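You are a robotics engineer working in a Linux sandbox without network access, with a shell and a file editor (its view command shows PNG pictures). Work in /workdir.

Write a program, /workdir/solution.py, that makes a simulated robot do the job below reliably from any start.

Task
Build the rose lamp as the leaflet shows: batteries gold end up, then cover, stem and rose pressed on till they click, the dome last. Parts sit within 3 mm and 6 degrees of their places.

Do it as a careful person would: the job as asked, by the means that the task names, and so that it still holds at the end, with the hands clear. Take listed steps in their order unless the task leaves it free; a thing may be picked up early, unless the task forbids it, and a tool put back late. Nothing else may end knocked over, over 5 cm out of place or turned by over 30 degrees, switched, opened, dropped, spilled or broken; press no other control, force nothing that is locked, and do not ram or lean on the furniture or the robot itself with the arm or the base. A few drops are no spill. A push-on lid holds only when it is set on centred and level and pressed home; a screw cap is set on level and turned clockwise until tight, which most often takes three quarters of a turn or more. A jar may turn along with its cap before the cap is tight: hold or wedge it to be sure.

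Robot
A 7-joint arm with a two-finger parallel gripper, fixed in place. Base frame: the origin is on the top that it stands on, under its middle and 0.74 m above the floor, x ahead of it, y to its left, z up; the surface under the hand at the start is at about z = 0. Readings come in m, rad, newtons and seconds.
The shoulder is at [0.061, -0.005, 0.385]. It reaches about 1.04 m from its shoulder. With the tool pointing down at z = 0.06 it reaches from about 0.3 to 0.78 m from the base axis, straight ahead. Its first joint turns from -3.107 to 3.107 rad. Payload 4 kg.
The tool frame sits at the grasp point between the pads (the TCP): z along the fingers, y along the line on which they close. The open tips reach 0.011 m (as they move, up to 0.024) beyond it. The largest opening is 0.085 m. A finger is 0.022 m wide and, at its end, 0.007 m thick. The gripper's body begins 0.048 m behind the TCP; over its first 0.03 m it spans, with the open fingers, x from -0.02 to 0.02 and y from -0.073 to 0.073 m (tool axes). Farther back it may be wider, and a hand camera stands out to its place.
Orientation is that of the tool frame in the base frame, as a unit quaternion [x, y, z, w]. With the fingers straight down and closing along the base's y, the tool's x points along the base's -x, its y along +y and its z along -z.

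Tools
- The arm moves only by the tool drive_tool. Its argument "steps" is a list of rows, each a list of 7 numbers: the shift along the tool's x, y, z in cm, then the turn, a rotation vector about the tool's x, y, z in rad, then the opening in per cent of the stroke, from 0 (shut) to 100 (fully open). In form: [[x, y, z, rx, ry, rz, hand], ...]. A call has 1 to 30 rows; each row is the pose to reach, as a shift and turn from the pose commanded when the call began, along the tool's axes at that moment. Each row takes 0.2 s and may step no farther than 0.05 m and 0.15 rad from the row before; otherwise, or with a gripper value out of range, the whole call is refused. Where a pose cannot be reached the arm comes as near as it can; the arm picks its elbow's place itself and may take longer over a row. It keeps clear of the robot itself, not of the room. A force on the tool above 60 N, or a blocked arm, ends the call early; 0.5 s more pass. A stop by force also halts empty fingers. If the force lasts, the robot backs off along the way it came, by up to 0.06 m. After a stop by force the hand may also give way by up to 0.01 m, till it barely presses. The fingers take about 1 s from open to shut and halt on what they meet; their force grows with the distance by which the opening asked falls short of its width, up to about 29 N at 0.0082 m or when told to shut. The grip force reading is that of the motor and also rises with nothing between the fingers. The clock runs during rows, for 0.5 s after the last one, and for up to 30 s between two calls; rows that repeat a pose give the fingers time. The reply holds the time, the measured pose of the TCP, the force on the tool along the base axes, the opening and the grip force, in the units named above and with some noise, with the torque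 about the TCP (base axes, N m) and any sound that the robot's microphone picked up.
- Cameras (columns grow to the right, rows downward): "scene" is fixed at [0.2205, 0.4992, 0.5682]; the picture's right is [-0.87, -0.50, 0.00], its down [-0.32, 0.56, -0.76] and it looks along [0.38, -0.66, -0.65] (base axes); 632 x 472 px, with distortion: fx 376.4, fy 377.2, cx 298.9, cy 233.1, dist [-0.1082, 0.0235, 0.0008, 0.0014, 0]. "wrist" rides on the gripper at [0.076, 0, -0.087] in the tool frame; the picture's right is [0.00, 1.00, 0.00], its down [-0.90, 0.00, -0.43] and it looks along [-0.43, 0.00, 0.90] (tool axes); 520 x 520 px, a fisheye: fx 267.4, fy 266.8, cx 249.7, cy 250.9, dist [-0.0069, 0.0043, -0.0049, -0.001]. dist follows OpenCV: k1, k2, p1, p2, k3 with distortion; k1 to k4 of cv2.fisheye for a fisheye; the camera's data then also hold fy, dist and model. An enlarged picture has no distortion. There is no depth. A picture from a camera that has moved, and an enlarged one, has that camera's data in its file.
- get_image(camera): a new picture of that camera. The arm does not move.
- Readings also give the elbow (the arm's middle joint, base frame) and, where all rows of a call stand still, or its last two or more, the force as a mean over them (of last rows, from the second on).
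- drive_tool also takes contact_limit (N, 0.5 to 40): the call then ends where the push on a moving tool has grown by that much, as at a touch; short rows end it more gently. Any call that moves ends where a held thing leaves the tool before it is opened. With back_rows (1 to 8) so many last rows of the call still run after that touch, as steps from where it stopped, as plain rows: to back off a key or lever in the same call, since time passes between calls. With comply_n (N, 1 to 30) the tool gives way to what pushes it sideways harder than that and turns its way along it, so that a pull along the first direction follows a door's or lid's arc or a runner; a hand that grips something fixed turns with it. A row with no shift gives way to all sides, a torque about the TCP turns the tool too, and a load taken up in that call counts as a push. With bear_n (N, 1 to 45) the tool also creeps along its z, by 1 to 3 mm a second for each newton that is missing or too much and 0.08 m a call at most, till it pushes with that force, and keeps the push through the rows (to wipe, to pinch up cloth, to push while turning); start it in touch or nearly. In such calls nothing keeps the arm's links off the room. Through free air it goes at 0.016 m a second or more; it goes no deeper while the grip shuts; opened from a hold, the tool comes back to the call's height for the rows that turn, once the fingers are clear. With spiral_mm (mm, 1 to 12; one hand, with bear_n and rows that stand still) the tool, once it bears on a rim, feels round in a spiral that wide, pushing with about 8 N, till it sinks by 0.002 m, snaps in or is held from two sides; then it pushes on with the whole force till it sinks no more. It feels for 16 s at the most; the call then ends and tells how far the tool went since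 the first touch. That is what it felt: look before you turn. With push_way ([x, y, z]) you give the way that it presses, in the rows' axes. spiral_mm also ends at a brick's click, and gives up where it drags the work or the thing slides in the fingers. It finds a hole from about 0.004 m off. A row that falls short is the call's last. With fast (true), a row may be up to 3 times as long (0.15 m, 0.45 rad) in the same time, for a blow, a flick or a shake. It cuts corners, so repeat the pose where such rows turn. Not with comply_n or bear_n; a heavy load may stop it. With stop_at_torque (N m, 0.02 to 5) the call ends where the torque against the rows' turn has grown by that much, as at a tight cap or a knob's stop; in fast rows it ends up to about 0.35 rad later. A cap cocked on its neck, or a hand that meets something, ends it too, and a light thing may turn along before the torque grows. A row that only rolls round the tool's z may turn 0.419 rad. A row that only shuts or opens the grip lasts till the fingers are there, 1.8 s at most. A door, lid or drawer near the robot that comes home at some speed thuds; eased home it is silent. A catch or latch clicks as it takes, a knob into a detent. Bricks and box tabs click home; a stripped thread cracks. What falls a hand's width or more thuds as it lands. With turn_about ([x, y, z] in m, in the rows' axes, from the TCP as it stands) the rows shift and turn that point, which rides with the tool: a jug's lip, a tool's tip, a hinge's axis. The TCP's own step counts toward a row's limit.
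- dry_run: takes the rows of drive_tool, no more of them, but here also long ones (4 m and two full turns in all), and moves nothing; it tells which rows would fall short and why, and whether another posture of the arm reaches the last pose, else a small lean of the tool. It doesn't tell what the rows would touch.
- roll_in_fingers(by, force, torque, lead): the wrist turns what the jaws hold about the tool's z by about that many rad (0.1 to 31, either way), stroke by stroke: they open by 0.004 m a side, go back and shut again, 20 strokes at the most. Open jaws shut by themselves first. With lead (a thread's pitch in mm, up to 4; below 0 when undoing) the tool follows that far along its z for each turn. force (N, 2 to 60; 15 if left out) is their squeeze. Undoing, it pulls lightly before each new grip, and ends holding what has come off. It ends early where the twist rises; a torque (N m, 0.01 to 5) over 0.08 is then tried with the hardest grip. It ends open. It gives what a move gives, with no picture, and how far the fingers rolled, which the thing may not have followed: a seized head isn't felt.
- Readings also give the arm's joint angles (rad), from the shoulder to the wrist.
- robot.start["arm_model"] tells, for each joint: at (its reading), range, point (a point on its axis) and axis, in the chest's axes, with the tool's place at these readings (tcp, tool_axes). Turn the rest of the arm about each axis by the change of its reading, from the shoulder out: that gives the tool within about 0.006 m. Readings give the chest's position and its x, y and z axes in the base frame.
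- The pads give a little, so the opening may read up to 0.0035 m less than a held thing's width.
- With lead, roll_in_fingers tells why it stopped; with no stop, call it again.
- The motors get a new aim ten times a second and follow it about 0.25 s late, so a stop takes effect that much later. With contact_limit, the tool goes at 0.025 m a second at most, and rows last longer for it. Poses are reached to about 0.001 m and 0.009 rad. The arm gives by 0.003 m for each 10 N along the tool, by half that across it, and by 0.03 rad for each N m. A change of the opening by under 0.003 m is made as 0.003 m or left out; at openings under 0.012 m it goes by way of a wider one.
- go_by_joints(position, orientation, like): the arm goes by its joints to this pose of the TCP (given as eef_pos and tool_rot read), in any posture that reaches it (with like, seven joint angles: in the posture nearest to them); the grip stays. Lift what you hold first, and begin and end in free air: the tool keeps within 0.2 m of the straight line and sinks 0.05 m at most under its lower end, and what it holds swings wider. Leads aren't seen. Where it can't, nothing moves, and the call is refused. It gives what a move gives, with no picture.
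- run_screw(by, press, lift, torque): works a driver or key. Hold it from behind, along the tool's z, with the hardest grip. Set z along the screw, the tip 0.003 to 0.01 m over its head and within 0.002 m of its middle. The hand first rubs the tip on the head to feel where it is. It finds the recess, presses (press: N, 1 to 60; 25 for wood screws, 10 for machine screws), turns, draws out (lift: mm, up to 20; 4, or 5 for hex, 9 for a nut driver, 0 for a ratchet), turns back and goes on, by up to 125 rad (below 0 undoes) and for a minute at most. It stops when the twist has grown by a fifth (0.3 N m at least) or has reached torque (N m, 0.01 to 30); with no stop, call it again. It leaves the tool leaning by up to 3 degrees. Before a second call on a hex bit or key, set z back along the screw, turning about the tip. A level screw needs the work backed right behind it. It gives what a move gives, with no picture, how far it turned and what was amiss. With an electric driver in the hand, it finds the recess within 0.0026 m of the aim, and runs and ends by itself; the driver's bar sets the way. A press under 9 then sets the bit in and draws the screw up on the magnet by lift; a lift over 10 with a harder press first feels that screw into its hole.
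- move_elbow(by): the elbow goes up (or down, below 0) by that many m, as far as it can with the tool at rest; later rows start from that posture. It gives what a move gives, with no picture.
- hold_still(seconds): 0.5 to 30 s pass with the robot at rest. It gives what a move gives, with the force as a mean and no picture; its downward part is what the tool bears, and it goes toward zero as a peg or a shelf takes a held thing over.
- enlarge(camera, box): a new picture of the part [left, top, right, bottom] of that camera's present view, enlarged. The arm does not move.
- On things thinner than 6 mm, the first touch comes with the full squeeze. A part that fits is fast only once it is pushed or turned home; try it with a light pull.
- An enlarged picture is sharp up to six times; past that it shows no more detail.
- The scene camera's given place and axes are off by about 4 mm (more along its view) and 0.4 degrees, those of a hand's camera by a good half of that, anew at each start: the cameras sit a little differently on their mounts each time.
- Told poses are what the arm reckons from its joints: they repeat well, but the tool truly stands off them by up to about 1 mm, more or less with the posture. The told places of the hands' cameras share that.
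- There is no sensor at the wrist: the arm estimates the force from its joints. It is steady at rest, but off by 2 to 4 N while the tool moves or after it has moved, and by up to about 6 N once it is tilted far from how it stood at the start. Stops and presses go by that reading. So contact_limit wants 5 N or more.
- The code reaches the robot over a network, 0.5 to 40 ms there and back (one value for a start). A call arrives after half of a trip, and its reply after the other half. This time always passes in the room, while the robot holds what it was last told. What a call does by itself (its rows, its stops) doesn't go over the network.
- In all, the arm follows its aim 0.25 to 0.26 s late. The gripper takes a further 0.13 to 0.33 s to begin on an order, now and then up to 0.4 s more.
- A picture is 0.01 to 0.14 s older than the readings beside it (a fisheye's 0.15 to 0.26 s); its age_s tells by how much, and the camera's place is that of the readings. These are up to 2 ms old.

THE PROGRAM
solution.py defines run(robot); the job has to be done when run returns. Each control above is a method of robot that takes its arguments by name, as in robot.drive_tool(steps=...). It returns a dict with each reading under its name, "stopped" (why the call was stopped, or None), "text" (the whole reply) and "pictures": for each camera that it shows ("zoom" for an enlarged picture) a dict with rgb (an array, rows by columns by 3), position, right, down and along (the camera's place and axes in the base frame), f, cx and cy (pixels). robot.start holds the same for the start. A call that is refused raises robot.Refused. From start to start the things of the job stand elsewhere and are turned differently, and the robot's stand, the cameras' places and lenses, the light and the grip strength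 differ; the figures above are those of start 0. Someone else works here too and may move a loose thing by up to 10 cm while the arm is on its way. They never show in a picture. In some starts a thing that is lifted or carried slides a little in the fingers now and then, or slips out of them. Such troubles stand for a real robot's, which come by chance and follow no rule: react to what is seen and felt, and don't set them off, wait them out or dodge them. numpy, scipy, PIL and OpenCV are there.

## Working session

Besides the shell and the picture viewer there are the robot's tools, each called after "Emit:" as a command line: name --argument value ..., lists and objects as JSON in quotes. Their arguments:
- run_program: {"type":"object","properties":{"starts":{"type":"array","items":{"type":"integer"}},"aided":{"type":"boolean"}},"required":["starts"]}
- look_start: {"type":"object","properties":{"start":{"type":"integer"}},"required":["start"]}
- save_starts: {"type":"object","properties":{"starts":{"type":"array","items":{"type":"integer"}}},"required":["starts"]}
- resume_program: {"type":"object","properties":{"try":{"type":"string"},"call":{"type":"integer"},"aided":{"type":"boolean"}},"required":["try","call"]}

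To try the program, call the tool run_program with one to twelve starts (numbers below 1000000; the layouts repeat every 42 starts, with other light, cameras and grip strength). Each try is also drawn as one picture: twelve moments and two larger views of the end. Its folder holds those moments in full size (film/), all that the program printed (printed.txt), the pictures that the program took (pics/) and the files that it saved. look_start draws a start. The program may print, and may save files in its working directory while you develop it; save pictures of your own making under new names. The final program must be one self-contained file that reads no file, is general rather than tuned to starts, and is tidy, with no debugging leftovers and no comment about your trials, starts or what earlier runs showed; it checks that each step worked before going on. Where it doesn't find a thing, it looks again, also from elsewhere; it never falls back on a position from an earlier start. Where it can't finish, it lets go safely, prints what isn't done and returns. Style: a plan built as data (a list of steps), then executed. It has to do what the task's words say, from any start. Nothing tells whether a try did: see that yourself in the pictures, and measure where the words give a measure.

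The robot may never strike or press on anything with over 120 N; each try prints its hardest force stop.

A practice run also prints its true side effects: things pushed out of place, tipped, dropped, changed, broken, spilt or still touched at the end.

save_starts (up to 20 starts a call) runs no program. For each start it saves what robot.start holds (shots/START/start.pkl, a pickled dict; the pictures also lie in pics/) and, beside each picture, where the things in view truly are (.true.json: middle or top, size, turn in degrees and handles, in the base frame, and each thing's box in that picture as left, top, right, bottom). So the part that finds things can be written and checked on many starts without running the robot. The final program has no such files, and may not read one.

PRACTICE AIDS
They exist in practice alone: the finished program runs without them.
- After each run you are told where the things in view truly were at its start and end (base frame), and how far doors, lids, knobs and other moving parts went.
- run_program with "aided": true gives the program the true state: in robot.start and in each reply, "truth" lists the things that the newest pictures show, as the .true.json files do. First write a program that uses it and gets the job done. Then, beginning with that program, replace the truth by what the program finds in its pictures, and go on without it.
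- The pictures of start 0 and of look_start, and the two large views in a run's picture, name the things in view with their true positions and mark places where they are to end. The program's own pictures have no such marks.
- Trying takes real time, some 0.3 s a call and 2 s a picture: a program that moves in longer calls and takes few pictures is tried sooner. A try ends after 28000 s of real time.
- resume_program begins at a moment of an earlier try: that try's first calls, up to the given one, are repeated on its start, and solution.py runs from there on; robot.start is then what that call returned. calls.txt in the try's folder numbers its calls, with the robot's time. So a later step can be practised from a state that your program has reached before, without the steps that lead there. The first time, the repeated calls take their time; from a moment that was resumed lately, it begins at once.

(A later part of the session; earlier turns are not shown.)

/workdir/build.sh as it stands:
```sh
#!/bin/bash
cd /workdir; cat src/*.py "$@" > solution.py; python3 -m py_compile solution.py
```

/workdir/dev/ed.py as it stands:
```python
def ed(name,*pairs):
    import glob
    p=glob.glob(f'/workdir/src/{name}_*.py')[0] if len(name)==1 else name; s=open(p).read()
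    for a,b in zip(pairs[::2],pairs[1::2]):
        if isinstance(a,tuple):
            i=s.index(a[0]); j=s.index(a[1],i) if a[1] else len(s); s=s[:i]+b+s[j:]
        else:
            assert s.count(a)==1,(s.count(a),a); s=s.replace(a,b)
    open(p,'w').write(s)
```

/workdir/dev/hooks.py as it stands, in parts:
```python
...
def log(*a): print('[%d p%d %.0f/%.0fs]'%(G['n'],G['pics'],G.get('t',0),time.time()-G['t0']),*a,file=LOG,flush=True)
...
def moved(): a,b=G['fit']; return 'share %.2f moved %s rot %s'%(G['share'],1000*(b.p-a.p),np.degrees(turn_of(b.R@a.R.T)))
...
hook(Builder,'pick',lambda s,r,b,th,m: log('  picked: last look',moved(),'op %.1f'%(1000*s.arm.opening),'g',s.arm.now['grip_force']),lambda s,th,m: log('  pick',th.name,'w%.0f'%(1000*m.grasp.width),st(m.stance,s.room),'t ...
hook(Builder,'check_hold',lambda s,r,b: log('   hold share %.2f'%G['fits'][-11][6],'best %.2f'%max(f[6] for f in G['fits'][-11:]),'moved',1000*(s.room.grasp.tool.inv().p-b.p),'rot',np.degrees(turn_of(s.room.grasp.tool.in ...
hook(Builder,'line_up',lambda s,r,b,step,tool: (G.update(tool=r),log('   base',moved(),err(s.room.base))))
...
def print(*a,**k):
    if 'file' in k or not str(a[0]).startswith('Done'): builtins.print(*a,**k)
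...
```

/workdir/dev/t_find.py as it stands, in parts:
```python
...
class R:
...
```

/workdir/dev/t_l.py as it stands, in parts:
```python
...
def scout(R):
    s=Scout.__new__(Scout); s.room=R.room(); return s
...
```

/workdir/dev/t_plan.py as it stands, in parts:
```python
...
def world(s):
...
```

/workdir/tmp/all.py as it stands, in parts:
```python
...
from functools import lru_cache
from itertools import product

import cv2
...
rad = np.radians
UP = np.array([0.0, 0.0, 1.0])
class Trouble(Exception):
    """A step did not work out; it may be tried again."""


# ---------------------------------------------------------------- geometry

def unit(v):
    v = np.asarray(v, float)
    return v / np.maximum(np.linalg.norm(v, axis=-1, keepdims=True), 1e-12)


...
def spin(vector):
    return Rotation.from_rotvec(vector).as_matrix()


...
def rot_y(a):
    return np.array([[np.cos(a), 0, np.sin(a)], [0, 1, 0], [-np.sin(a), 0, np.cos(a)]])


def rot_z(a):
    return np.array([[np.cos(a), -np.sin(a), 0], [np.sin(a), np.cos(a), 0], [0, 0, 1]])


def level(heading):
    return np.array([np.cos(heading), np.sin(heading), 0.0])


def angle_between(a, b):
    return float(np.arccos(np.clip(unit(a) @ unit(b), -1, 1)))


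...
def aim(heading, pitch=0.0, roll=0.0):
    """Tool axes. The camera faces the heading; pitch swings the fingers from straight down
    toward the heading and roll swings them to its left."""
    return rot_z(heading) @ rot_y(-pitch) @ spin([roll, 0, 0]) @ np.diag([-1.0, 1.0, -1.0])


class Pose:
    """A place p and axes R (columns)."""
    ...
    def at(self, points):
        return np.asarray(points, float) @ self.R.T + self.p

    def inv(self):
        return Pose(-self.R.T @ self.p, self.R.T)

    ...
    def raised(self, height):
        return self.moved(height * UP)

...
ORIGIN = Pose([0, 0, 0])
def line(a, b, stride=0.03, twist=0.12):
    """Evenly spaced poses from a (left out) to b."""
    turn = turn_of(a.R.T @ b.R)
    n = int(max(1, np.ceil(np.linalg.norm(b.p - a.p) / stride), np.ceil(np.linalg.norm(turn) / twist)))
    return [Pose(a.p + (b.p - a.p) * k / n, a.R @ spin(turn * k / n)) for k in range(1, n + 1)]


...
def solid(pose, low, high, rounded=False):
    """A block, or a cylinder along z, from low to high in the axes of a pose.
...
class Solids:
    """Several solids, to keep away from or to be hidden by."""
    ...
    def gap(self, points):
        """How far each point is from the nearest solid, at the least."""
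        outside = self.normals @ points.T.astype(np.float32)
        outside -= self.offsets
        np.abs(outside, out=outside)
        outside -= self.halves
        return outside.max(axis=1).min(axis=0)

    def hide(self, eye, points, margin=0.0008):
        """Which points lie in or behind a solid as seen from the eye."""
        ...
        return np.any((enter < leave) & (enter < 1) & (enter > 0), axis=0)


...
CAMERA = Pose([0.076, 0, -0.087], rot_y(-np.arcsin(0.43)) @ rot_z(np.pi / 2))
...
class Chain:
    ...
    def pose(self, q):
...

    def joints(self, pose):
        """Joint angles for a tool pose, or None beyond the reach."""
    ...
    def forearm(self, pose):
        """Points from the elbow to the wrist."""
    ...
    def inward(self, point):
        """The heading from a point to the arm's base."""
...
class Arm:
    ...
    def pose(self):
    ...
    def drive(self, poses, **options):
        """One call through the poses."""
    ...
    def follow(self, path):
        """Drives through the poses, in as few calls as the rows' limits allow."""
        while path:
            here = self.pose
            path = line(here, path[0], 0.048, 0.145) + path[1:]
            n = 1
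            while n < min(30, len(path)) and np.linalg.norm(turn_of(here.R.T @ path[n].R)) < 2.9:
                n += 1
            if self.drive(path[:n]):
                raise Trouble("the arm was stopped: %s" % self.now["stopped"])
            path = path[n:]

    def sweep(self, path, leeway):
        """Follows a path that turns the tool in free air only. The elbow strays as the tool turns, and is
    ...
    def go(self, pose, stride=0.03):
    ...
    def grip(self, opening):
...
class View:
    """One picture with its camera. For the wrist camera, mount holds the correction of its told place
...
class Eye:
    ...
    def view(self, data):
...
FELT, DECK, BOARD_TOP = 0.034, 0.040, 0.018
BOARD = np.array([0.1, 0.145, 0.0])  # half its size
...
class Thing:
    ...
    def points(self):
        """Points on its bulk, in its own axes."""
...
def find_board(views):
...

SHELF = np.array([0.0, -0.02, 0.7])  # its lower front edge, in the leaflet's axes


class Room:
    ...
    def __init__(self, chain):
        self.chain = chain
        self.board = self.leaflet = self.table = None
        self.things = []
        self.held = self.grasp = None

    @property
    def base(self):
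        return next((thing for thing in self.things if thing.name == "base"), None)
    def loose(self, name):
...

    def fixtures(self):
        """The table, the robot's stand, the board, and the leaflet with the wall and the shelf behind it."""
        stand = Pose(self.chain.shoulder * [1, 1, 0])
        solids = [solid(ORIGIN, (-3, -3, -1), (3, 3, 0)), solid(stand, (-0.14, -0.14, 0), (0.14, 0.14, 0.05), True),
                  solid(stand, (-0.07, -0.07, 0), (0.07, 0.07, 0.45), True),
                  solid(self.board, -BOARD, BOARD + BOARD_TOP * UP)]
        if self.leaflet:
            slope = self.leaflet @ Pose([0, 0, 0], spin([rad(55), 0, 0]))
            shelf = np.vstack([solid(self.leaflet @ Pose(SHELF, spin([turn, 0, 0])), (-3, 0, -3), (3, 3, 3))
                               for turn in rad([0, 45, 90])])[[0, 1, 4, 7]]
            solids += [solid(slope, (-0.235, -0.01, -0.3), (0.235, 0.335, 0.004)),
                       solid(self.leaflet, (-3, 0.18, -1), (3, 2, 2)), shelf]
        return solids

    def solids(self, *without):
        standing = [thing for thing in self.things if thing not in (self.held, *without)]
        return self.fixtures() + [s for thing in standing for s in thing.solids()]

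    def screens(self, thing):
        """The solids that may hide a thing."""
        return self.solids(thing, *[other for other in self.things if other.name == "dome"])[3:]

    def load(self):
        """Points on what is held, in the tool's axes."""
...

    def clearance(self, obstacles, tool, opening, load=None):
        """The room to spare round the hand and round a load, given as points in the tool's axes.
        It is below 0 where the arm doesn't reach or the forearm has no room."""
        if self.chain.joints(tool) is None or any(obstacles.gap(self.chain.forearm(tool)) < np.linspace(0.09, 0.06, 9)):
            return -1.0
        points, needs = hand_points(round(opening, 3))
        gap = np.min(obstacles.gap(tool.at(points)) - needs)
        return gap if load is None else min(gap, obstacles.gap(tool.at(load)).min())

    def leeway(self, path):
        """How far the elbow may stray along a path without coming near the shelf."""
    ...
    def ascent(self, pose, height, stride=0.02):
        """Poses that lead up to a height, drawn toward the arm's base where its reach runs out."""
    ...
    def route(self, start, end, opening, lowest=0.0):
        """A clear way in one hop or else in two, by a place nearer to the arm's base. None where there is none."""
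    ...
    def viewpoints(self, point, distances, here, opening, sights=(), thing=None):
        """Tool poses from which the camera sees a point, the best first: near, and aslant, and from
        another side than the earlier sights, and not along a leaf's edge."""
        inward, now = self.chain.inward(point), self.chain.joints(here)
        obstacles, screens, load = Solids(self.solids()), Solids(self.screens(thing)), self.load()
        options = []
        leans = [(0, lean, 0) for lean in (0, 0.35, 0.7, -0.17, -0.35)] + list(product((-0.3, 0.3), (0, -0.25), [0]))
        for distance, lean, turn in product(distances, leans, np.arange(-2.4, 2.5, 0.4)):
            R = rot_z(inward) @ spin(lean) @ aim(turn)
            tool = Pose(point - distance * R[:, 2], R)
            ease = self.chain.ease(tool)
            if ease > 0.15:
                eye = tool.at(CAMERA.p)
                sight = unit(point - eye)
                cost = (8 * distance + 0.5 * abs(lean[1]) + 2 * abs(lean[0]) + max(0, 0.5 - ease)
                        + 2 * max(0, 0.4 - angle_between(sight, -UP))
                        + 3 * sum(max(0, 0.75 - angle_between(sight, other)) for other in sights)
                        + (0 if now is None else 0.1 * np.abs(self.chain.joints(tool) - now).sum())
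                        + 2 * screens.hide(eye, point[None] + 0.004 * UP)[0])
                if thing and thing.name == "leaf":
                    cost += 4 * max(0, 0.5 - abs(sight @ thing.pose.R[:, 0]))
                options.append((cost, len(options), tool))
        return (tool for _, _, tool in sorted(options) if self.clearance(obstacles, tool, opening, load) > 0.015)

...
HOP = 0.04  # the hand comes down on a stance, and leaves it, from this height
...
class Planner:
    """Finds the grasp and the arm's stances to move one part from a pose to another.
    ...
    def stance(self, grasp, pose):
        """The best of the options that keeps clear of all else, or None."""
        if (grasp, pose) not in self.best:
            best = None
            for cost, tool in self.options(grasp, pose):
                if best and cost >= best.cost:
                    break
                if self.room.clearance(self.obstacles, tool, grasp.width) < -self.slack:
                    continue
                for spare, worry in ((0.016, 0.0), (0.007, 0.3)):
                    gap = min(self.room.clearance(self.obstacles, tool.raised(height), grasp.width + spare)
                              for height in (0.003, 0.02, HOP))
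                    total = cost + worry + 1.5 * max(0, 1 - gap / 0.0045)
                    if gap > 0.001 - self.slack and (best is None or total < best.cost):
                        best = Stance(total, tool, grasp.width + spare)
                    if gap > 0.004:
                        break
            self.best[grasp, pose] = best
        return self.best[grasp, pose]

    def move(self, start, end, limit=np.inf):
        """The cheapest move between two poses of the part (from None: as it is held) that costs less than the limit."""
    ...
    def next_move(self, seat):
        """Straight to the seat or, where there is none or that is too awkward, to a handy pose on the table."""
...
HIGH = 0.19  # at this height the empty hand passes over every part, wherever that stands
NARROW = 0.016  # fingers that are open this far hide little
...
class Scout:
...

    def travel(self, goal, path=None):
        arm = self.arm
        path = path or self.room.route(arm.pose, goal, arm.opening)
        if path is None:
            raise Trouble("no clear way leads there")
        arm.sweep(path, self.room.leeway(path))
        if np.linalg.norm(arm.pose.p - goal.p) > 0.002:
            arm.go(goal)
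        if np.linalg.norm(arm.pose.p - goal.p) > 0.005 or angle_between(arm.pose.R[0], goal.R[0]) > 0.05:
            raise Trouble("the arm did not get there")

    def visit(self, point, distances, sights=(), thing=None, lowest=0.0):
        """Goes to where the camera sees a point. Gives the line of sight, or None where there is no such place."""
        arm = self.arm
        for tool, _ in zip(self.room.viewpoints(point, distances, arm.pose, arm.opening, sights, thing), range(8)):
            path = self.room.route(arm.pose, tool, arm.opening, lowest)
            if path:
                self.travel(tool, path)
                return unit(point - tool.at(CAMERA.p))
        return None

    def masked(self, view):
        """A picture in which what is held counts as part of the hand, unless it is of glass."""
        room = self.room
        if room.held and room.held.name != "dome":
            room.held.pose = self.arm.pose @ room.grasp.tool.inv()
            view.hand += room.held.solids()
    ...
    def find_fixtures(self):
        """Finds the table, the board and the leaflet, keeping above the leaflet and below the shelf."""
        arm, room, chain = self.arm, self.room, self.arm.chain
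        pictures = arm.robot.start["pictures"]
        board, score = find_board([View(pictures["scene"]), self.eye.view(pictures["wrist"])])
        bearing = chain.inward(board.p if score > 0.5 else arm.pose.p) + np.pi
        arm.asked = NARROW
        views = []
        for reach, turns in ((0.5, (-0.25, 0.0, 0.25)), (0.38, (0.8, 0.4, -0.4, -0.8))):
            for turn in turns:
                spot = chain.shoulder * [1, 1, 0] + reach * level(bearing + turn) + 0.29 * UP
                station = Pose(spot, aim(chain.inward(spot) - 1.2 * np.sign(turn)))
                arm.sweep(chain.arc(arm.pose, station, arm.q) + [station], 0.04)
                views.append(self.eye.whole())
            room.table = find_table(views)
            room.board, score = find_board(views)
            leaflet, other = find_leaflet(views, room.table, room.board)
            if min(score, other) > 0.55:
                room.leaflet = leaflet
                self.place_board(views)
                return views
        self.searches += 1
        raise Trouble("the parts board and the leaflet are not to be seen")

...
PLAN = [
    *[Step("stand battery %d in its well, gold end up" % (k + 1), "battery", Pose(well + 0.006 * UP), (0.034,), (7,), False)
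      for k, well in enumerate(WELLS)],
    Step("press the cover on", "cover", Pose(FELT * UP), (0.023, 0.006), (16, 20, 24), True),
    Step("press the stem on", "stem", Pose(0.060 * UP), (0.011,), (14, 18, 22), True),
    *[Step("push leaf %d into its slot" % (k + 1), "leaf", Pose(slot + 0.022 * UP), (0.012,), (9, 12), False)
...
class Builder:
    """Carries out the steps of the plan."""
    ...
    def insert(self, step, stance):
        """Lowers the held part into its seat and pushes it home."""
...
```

```bash
cd /workdir && cat > tmp/e.py <<'EOF'
import sys; sys.path.insert(0,'/workdir/dev')
from ed import ed
ed('a',"from itertools import product\n","from itertools import product, takewhile\n",
'''    """A step did not work out; it may be tried again."""
''','''    """A step did not work out; it may be tried again."""


class Blocked(Trouble):
    """The arm has met something on its way."""
''')
ed('b','''raise Trouble("the arm was stopped: %s" % self.now["stopped"])''','''raise Blocked("the arm was %s" % self.now["stopped"])''')
ed('g',
'''SHELF = np.array([0.0, -0.02, 0.7])  # its lower front edge, in the leaflet's axes
''','''# The table stands in a corner of the room, under a shelf. In the leaflet's axes:
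CORNER = np.array([0.75, 0.18])
SHELF = np.array([0.0, -0.02, 0.7])  # its lower front edge
''',
'''        self.held = self.grasp = None

''','''        self.held = self.grasp = None
        self.dead_ends = []  # places that the wrist did not get to

''',
('''    def fixtures(self):''','''    def solids(self, *without):'''),
'''    def fixtures(self):
        """The table; the robot's plate, mast and trunk; the board; the leaflet, the walls and the shelf."""
        trunk = Pose(self.chain.shoulder * [1, 1, 0])
        solids = [solid(ORIGIN, (-3, -3, -1), (3, 3, 0)), solid(ORIGIN, (-0.1, -0.14, 0), (0.13, 0.23, 0.11)),
                  solid(Pose([-0.05, 0.17, 0]), (-0.04, -0.04, 0), (0.04, 0.04, 2), True),
                  solid(trunk, (-0.07, -0.07, 0), (0.07, 0.07, 0.45), True),
                  solid(self.board, -BOARD, BOARD + BOARD_TOP * UP)]
        if self.leaflet:
            slope = self.leaflet @ Pose([0, 0, 0], spin([rad(55), 0, 0]))
            shelf = np.vstack([solid(self.leaflet @ Pose(SHELF, spin([turn, 0, 0])), (-3, 0, -3), (3, 3, 3))
                               for turn in rad([0, 45, 90])])[[0, 1, 4, 7]]
            solids += [solid(slope, (-0.235, -0.01, -0.3), (0.235, 0.335, 0.004)),
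                       solid(self.leaflet, (CORNER[0], -3, -1), (3, 3, 2)),
                       solid(self.leaflet, (-3, CORNER[1], -1), (3, 3, 2)), shelf]
        return solids

''',
'''if other.name == "dome"])[3:]''','''if other.name == "dome"])[4:]''',
('''    def clearance(self''','''        points, needs'''),
'''    def arm_room(self, obstacles, tool):
        """The room to spare round the forearm. It is below 0 where the arm doesn't reach."""
        if self.chain.joints(tool) is None:
            return -1.0
        return np.min(obstacles.gap(self.chain.forearm(tool)) - np.linspace(0.08, 0.055, 9))

    def strain(self, obstacles, tool):
        """A cost for working from a pose where the forearm has little room, or which it did not get to before."""
        spare = self.arm_room(obstacles, tool)
        if spare < 0.01:
            return np.inf
        wrist = self.chain.forearm(tool)[-1]
        return 25 * max(0, 0.04 - spare) + 3 * sum(np.linalg.norm(wrist - end) < 0.08 for end in self.dead_ends)

    def clearance(self, obstacles, tool, opening, load=None):
        """The room to spare round the hand and round a load, given as points in the tool's axes.
        It is below 0 where the forearm has no room."""
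        if self.arm_room(obstacles, tool) < 0:
            return -1.0
''',
'''                        + 2 * screens.hide(eye, point[None] + 0.004 * UP)[0])''',
'''                        + 2 * screens.hide(eye, point[None] + 0.004 * UP)[0] + self.strain(obstacles, tool))''',
'''        return (tool for _, _, tool in sorted(options) if self.clearance(obstacles, tool, opening, load) > 0.015)''',
'''        return (tool for cost, _, tool in sorted(options)
                if cost < np.inf and self.clearance(obstacles, tool, opening, load) > 0.015)''')
ed('h','''                if self.room.clearance(self.obstacles, tool, grasp.width) < -self.slack:
''','''                cost += self.room.strain(self.obstacles, tool.raised(HOP))
                if cost == np.inf or self.room.clearance(self.obstacles, tool, grasp.width) < -self.slack:
''')
ed('i',
('''    def travel(self''','''    def visit('''),
'''    def travel(self, goal, path=None):
        """Takes the hand to a pose. Where the arm meets something, it goes back some of the way."""
        arm, room = self.arm, self.room
        path = path or room.route(arm.pose, goal, arm.opening)
        try:
            arm.sweep(path or [], room.leeway(path or []))
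        except Blocked:
            self.blocks += 1
            reached = np.argmin([np.linalg.norm(pose.at(CAMERA.p) - arm.pose.at(CAMERA.p)) for pose in path])
            arm.follow(path[:reached][:-6:-1])
        if np.linalg.norm(arm.pose.p - goal.p) < 0.02:
            if np.linalg.norm(arm.pose.p - goal.p) > 0.002:
                arm.go(goal)
        if np.linalg.norm(arm.pose.p - goal.p) > 0.005 or angle_between(arm.pose.R[0], goal.R[0]) > 0.05:
            room.dead_ends.append(goal.at([0, 0, -arm.chain.hand]))
            raise Trouble("the arm did not get there" if path else "no clear way leads there")

    def rise(self, height):
        """Goes straight up by this much, as far as the forearm has room."""
        arm, room = self.arm, self.room
        obstacles = Solids(room.fixtures())
        least = min(0, room.arm_room(obstacles, arm.pose))
        path = room.ascent(arm.pose, arm.pose.p[2] + height, 0.01)[1:]
        arm.follow(list(takewhile(lambda pose: room.arm_room(obstacles, pose) >= least, path)))

''',
'''        board, score = find_board([View(pictures["scene"]), self.eye.view(pictures["wrist"])])
        bearing = chain.inward(board.p if''','''        room.board, score = find_board([View(pictures["scene"]), self.eye.view(pictures["wrist"])])
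        bearing = chain.inward(room.board.p if''')
EOF
echo
```

```text
(no output)
```

```bash
cd /workdir && python3 - <<'EOF'
s=open('tmp/e.py').read()
i=s.index("'''    def travel(self, goal, path=None):\n        \"\"\"Takes"); j=s.index("    def rise(self")
s=s[:i]+"""'''    def travel(self, goal, path=None):
        arm, room = self.arm, self.room
        path = path or room.route(arm.pose, goal, arm.opening)
        try:
            if path is None:
                raise Blocked("no clear way leads there")
            arm.sweep(path, room.leeway(path))
            if np.linalg.norm(arm.pose.p - goal.p) > 0.002:
                arm.go(goal)
            if np.linalg.norm(arm.pose.p - goal.p) > 0.005 or angle_between(arm.pose.R[0], goal.R[0]) > 0.05:
                raise Blocked("the arm did not get there")
        except Blocked:
            room.dead_ends.append(goal.at([0, 0, -arm.chain.hand]))
            raise

"""+s[j:]
i=s.index("ed('b',"); j=s.index("ed('g',")
s=s[:i]+"""ed('b','''                raise Trouble("the arm was stopped: %s" % self.now["stopped"])
''','''                why, way = self.now["stopped"], [here] + path[:n]
                reached = np.argmin([np.linalg.norm(pose.at(CAMERA.p) - self.pose.at(CAMERA.p)) for pose in way])
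                self.knocks += 1
                self.drive(line(self.pose, way[max(reached - 2, 0)]))
                raise Blocked("the arm was " + why)
''','''Drives through the poses, in as few calls as the rows' limits allow.\"\"\"''','''Drives through the poses, in as few calls as the rows' limits allow.
        Where the arm meets something, it goes back a little.\"\"\"''',
'''        self.clicked = False
''','''        self.clicked = False
        self.knocks = 0
''')
"""+s[j:]
s=s.replace("The arm has met something on its way.","The arm can't get to where it is sent.")
s+="""
ed('j',
('''        arm = self.arm
        if arm.pose.p[2] < 0.25:
            arm.follow(self.room.ascent''','''    def put_down'''),
'''        arm, room = self.arm, self.room
        if room.clearance(Solids(room.solids()), arm.pose, arm.opening, room.load()) < 0.02:
            self.scout.rise(HOP)
        if room.held is None:
            arm.asked = NARROW

''',
'''        starts = [pads @ Pose([0, 0, 0], rot_y(turn)) @ pads.inv() @ held.raised(-slide)
                  for slide, turn in product((0.0, 0.006), (0.0, 0.2, -0.2, 0.45, -0.45))]
''','''        turns = [0.0] if room.grasp.width < 0.005 else [0.0, 0.2, -0.2, 0.45, -0.45]  # an edge shows no turn
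        starts = [pads @ Pose([0, 0, 0], rot_y(turn)) @ pads.inv() @ held.raised(-slide)
                  for slide, turn in product((0.0, 0.006), turns)]
''',
'''        for _ in range(20):
''','''        room.dead_ends = []
        for _ in range(20):
            if self.arm.knocks > 3:
                raise Trouble("something is in the arm's way")
''',
'''        if arm.pose.p[2] < 0.25:
            arm.follow(room.ascent(arm.pose, 0.25)[1:])
''','''        self.scout.rise(0.25 - arm.pose.p[2])
''')
"""
open('tmp/e.py','w').write(s)
EOF
python3 tmp/e.py && sed -i "s/G\['fits'\]\[-11\]\[6\]/G['fits'][b[1]][6]/; s/G\['fits'\]\[-11:\]/G['fits'][b[1]:]/; s/inv().p-b.p)/inv().p-b[0].p)/; s/inv().R@b.R.T)),err(s.room.held)),lambda s:s.room.grasp.tool.inv())/inv().R@b[0].R.T)),err(s.room.held)),lambda s:(s.room.grasp.tool.inv(),len(G['fits'])))/" dev/hooks.py && grep -n "check_hold" dev/hooks.py | head -2 && ./build.sh dev/hooks.py
cat > dev/t_all.py <<'EOF'
# whole job offline with ideal sight: checks moves, routes and viewpoints
from t_plan import *
from multiprocessing import Pool
def shuffle(r,rng,n):
    """moves n loose things as a colleague might, or drops them"""
    for th in rng.permutation([t for t in r.things if t.seat is None])[:n]:
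        for _ in range(100):
            d=rng.uniform(0.03,0.1)*level(rng.uniform(0,6.3)); p=th.centre+d
            if r.leaflet.inv().at(p)[1]>0.18-th.radius: continue
            if th.name in('base','dome'): P=th.pose.moved(d); pts=P.at(th.points())
            else:
                tilt,foot,turn=th.kind.rests[rng.integers(len(th.kind.rests)) if th.name!='leaf' else 0]; R=rot_z(rng.uniform(0,6.3))@rot_y(rad(tilt))@rot_z(rad(turn))
                if not DROP and th.name!='stem': R,foot=np.eye(3),0
                if not DROP and th.name=='leaf': break
                P=Pose(p*[1,1,0]+foot/1000*UP-R[:,2]*[1,1,0]*th.length/2,R); pts=P.at(th.points())
            if Solids(r.solids(th)[1:]).gap(pts).min()>0.01: th.pose=P; th.floor=0.0; break
def test(a):
    s,seed=a; out=[]; t0=time.time()
    r=world(s); ch=r.chain
    if any(map(r.missing,('base','dome'))): return ''
    rng=np.random.default_rng(seed*100+s)
    if seed: shuffle(r,rng,4)
    S={'here':Pose(r.board.p+0.22*UP,aim(ch.inward(r.board.p))),'room':1}
    def note(path): S['room']=min(S['room'],*[r.arm_room(Solids(r.fixtures()),p) for p in path])
    def go(goal,op,what):
        p=r.route(S['here'],goal,op)
        if p is None: out.append('NO WAY '+what)
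        else: note(p)
        S['here']=goal
    def views(point,th,dists,n,what,high=False):
        sights=[]
        for k in range(n):
            far=high or np.linalg.norm((S['here'].p-point)[:2])>0.15
            for v,_ in zip(r.viewpoints(point,dists if k!=2 else (0.19,0.24),S['here'],0.016,sights,th),range(8)):
                p=r.route(S['here'],v,0.016,HIGH*far)
                if p: note(p); S['here']=v; sights.append(unit(point-v.at(CAMERA.p))); break
            else: out.append('NO VIEW %s %d'%(what,k))
    D=(0.075,0.1,0.13,0.17,0.22,0.3)
    views(r.base.centre,r.base,D,4,'base')
    for step in PLAN:
        if not r.loose(step.part): continue
        seat=r.base.pose@step.seat; n=step.part
        th=min(r.loose(n),key=lambda t:getattr(Planner(r,t).move(t.pose,seat),'cost',99))
        for k in range(4):
            views(th.centre,th,D,2,n)
            for slack in (0,0.0015,0.003):
                m=Planner(r,th,slack=slack).next_move(seat)
                if m: break
            if m is None: out.append('NO MOVE %s tilt %.0f r %.2f'%(n,np.degrees(angle_between(th.pose.axis,UP)),np.linalg.norm((th.centre-ch.shoulder)[:2]))); break
            go(m.stance.tool.raised(HOP),0.016,'to '+n); r.held,r.grasp=th,m.grasp._replace(tool=th.pose.inv()@m.stance.tool)
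            m2=Planner(r,th,slack=0.002).next_move(seat)
            if m2 is None: out.append('NO PLACE '+n); r.held=None; break
            go(m2.stance.tool.raised(step.gates[0]+0.02 if m2.end is seat else HOP),m.grasp.width,'with '+n)
            r.held=None; th.pose=m2.end; S['here']=m2.stance.tool.raised(HOP)
            if m2.end is not seat and (n!='stem' or k) and not DROP: out.append('rest '+n)
            if m2.end is seat:
                if m2.stance.cost>2: out.append('%s seat c%.1f'%(n,m2.stance.cost))
                break
        else: out.append('LOOPS '+n)
        th.pose=seat; th.seat=step.seat
        views(th.middle if th.kind.sockets else th.centre,th,D,2,'seated '+n)
    return '%d/%d %.0fs room %.3f %s'%(s,seed,time.time()-t0,S['room'],out)
DROP=len(sys.argv)>3
with Pool(2) as p:
    for x in p.imap_unordered(test,[(s,k) for k in eval(sys.argv[2]) for s in eval(sys.argv[1])]): print(x,flush=True)
EOF
cd dev && OMP_NUM_THREADS=1 timeout 570 python3 t_all.py "[17,16,29,30,10,24,1,11,15,27,8,4,5,7,18,26]" "[0]"
```

```text
48:hook(Builder,'check_hold',lambda s,r,b: log('   hold share %.2f'%G['fits'][b[1]][6],'best %.2f'%max(f[6] for f in G['fits'][b[1]:]),'moved',1000*(s.room.grasp.tool.inv().p-b[0].p),'rot',np.degrees(turn_of(s.room.grasp.tool.inv().R@b[0].R.T)),err(s.room.held)),lambda s:(s.room.grasp.tool.inv(),len(G['fits'])))
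68:hook(Builder,'check_hold',side)
16/0 45s room 0.060 []
17/0 67s room 0.022 []
29/0 42s room 0.033 []
30/0 53s room 0.025 ['stem seat c2.0']
10/0 36s room 0.058 []
1/0 34s room 0.039 []
24/0 57s room 0.039 []
11/0 30s room 0.027 []
27/0 29s room 0.037 []
15/0 49s room 0.033 []
8/0 31s room 0.030 []
4/0 44s room 0.078 []
5/0 60s room 0.052 []
7/0 80s room 0.046 []
18/0 47s room 0.081 []
26/0 33s room 0.055 []
```

```bash
cd /workdir && cat > dev/drop.py <<'EOF'

# ---- test: drop things on purpose, somewhere on the way
CHANCE={'leaf':0.6,'cover':0.6,'battery':0.25,'rose':0.6,'stem':0.4,'dome':0.3}
_deliver=Builder.deliver
def deliver(s,step):
    th=s.room.held
    if 'rng' not in G: G['rng']=np.random.default_rng(int(1e7*abs(s.room.board.p[0]))%100000); G['seen']=set()
    if id(step) not in G['seen']:
        G['seen'].add(id(step))
        if G['rng'].random()<CHANCE[th.name]:
            m=Planner(s.room,th,slack=0.002).next_move(s.seat(step)); path=m and s.room.route(s.arm.pose,m.stance.tool.raised(step.gates[0]+0.02),s.arm.opening)
            f=G['rng'].random()**2*(0.15 if th.name=='dome' else 0.8)
            if path: s.arm.follow(path[:int(f*len(path))])
            s.arm.grip(s.arm.opening+0.016); s.arm.follow([s.arm.pose]*3); s.arm.grip(0.0); log('DROPPED',th.name,'at',1000*s.arm.pose.p); raise Trouble('dropped')
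    return _deliver(s,step)
Builder.deliver=deliver
EOF
./build.sh dev/hooks.py dev/drop.py; cd dev; OMP_NUM_THREADS=1 nohup python3 t_all.py "range(31)" "[1,2]" > ../tmp/all1.txt 2>&1 &
```

```text
(no output)
```

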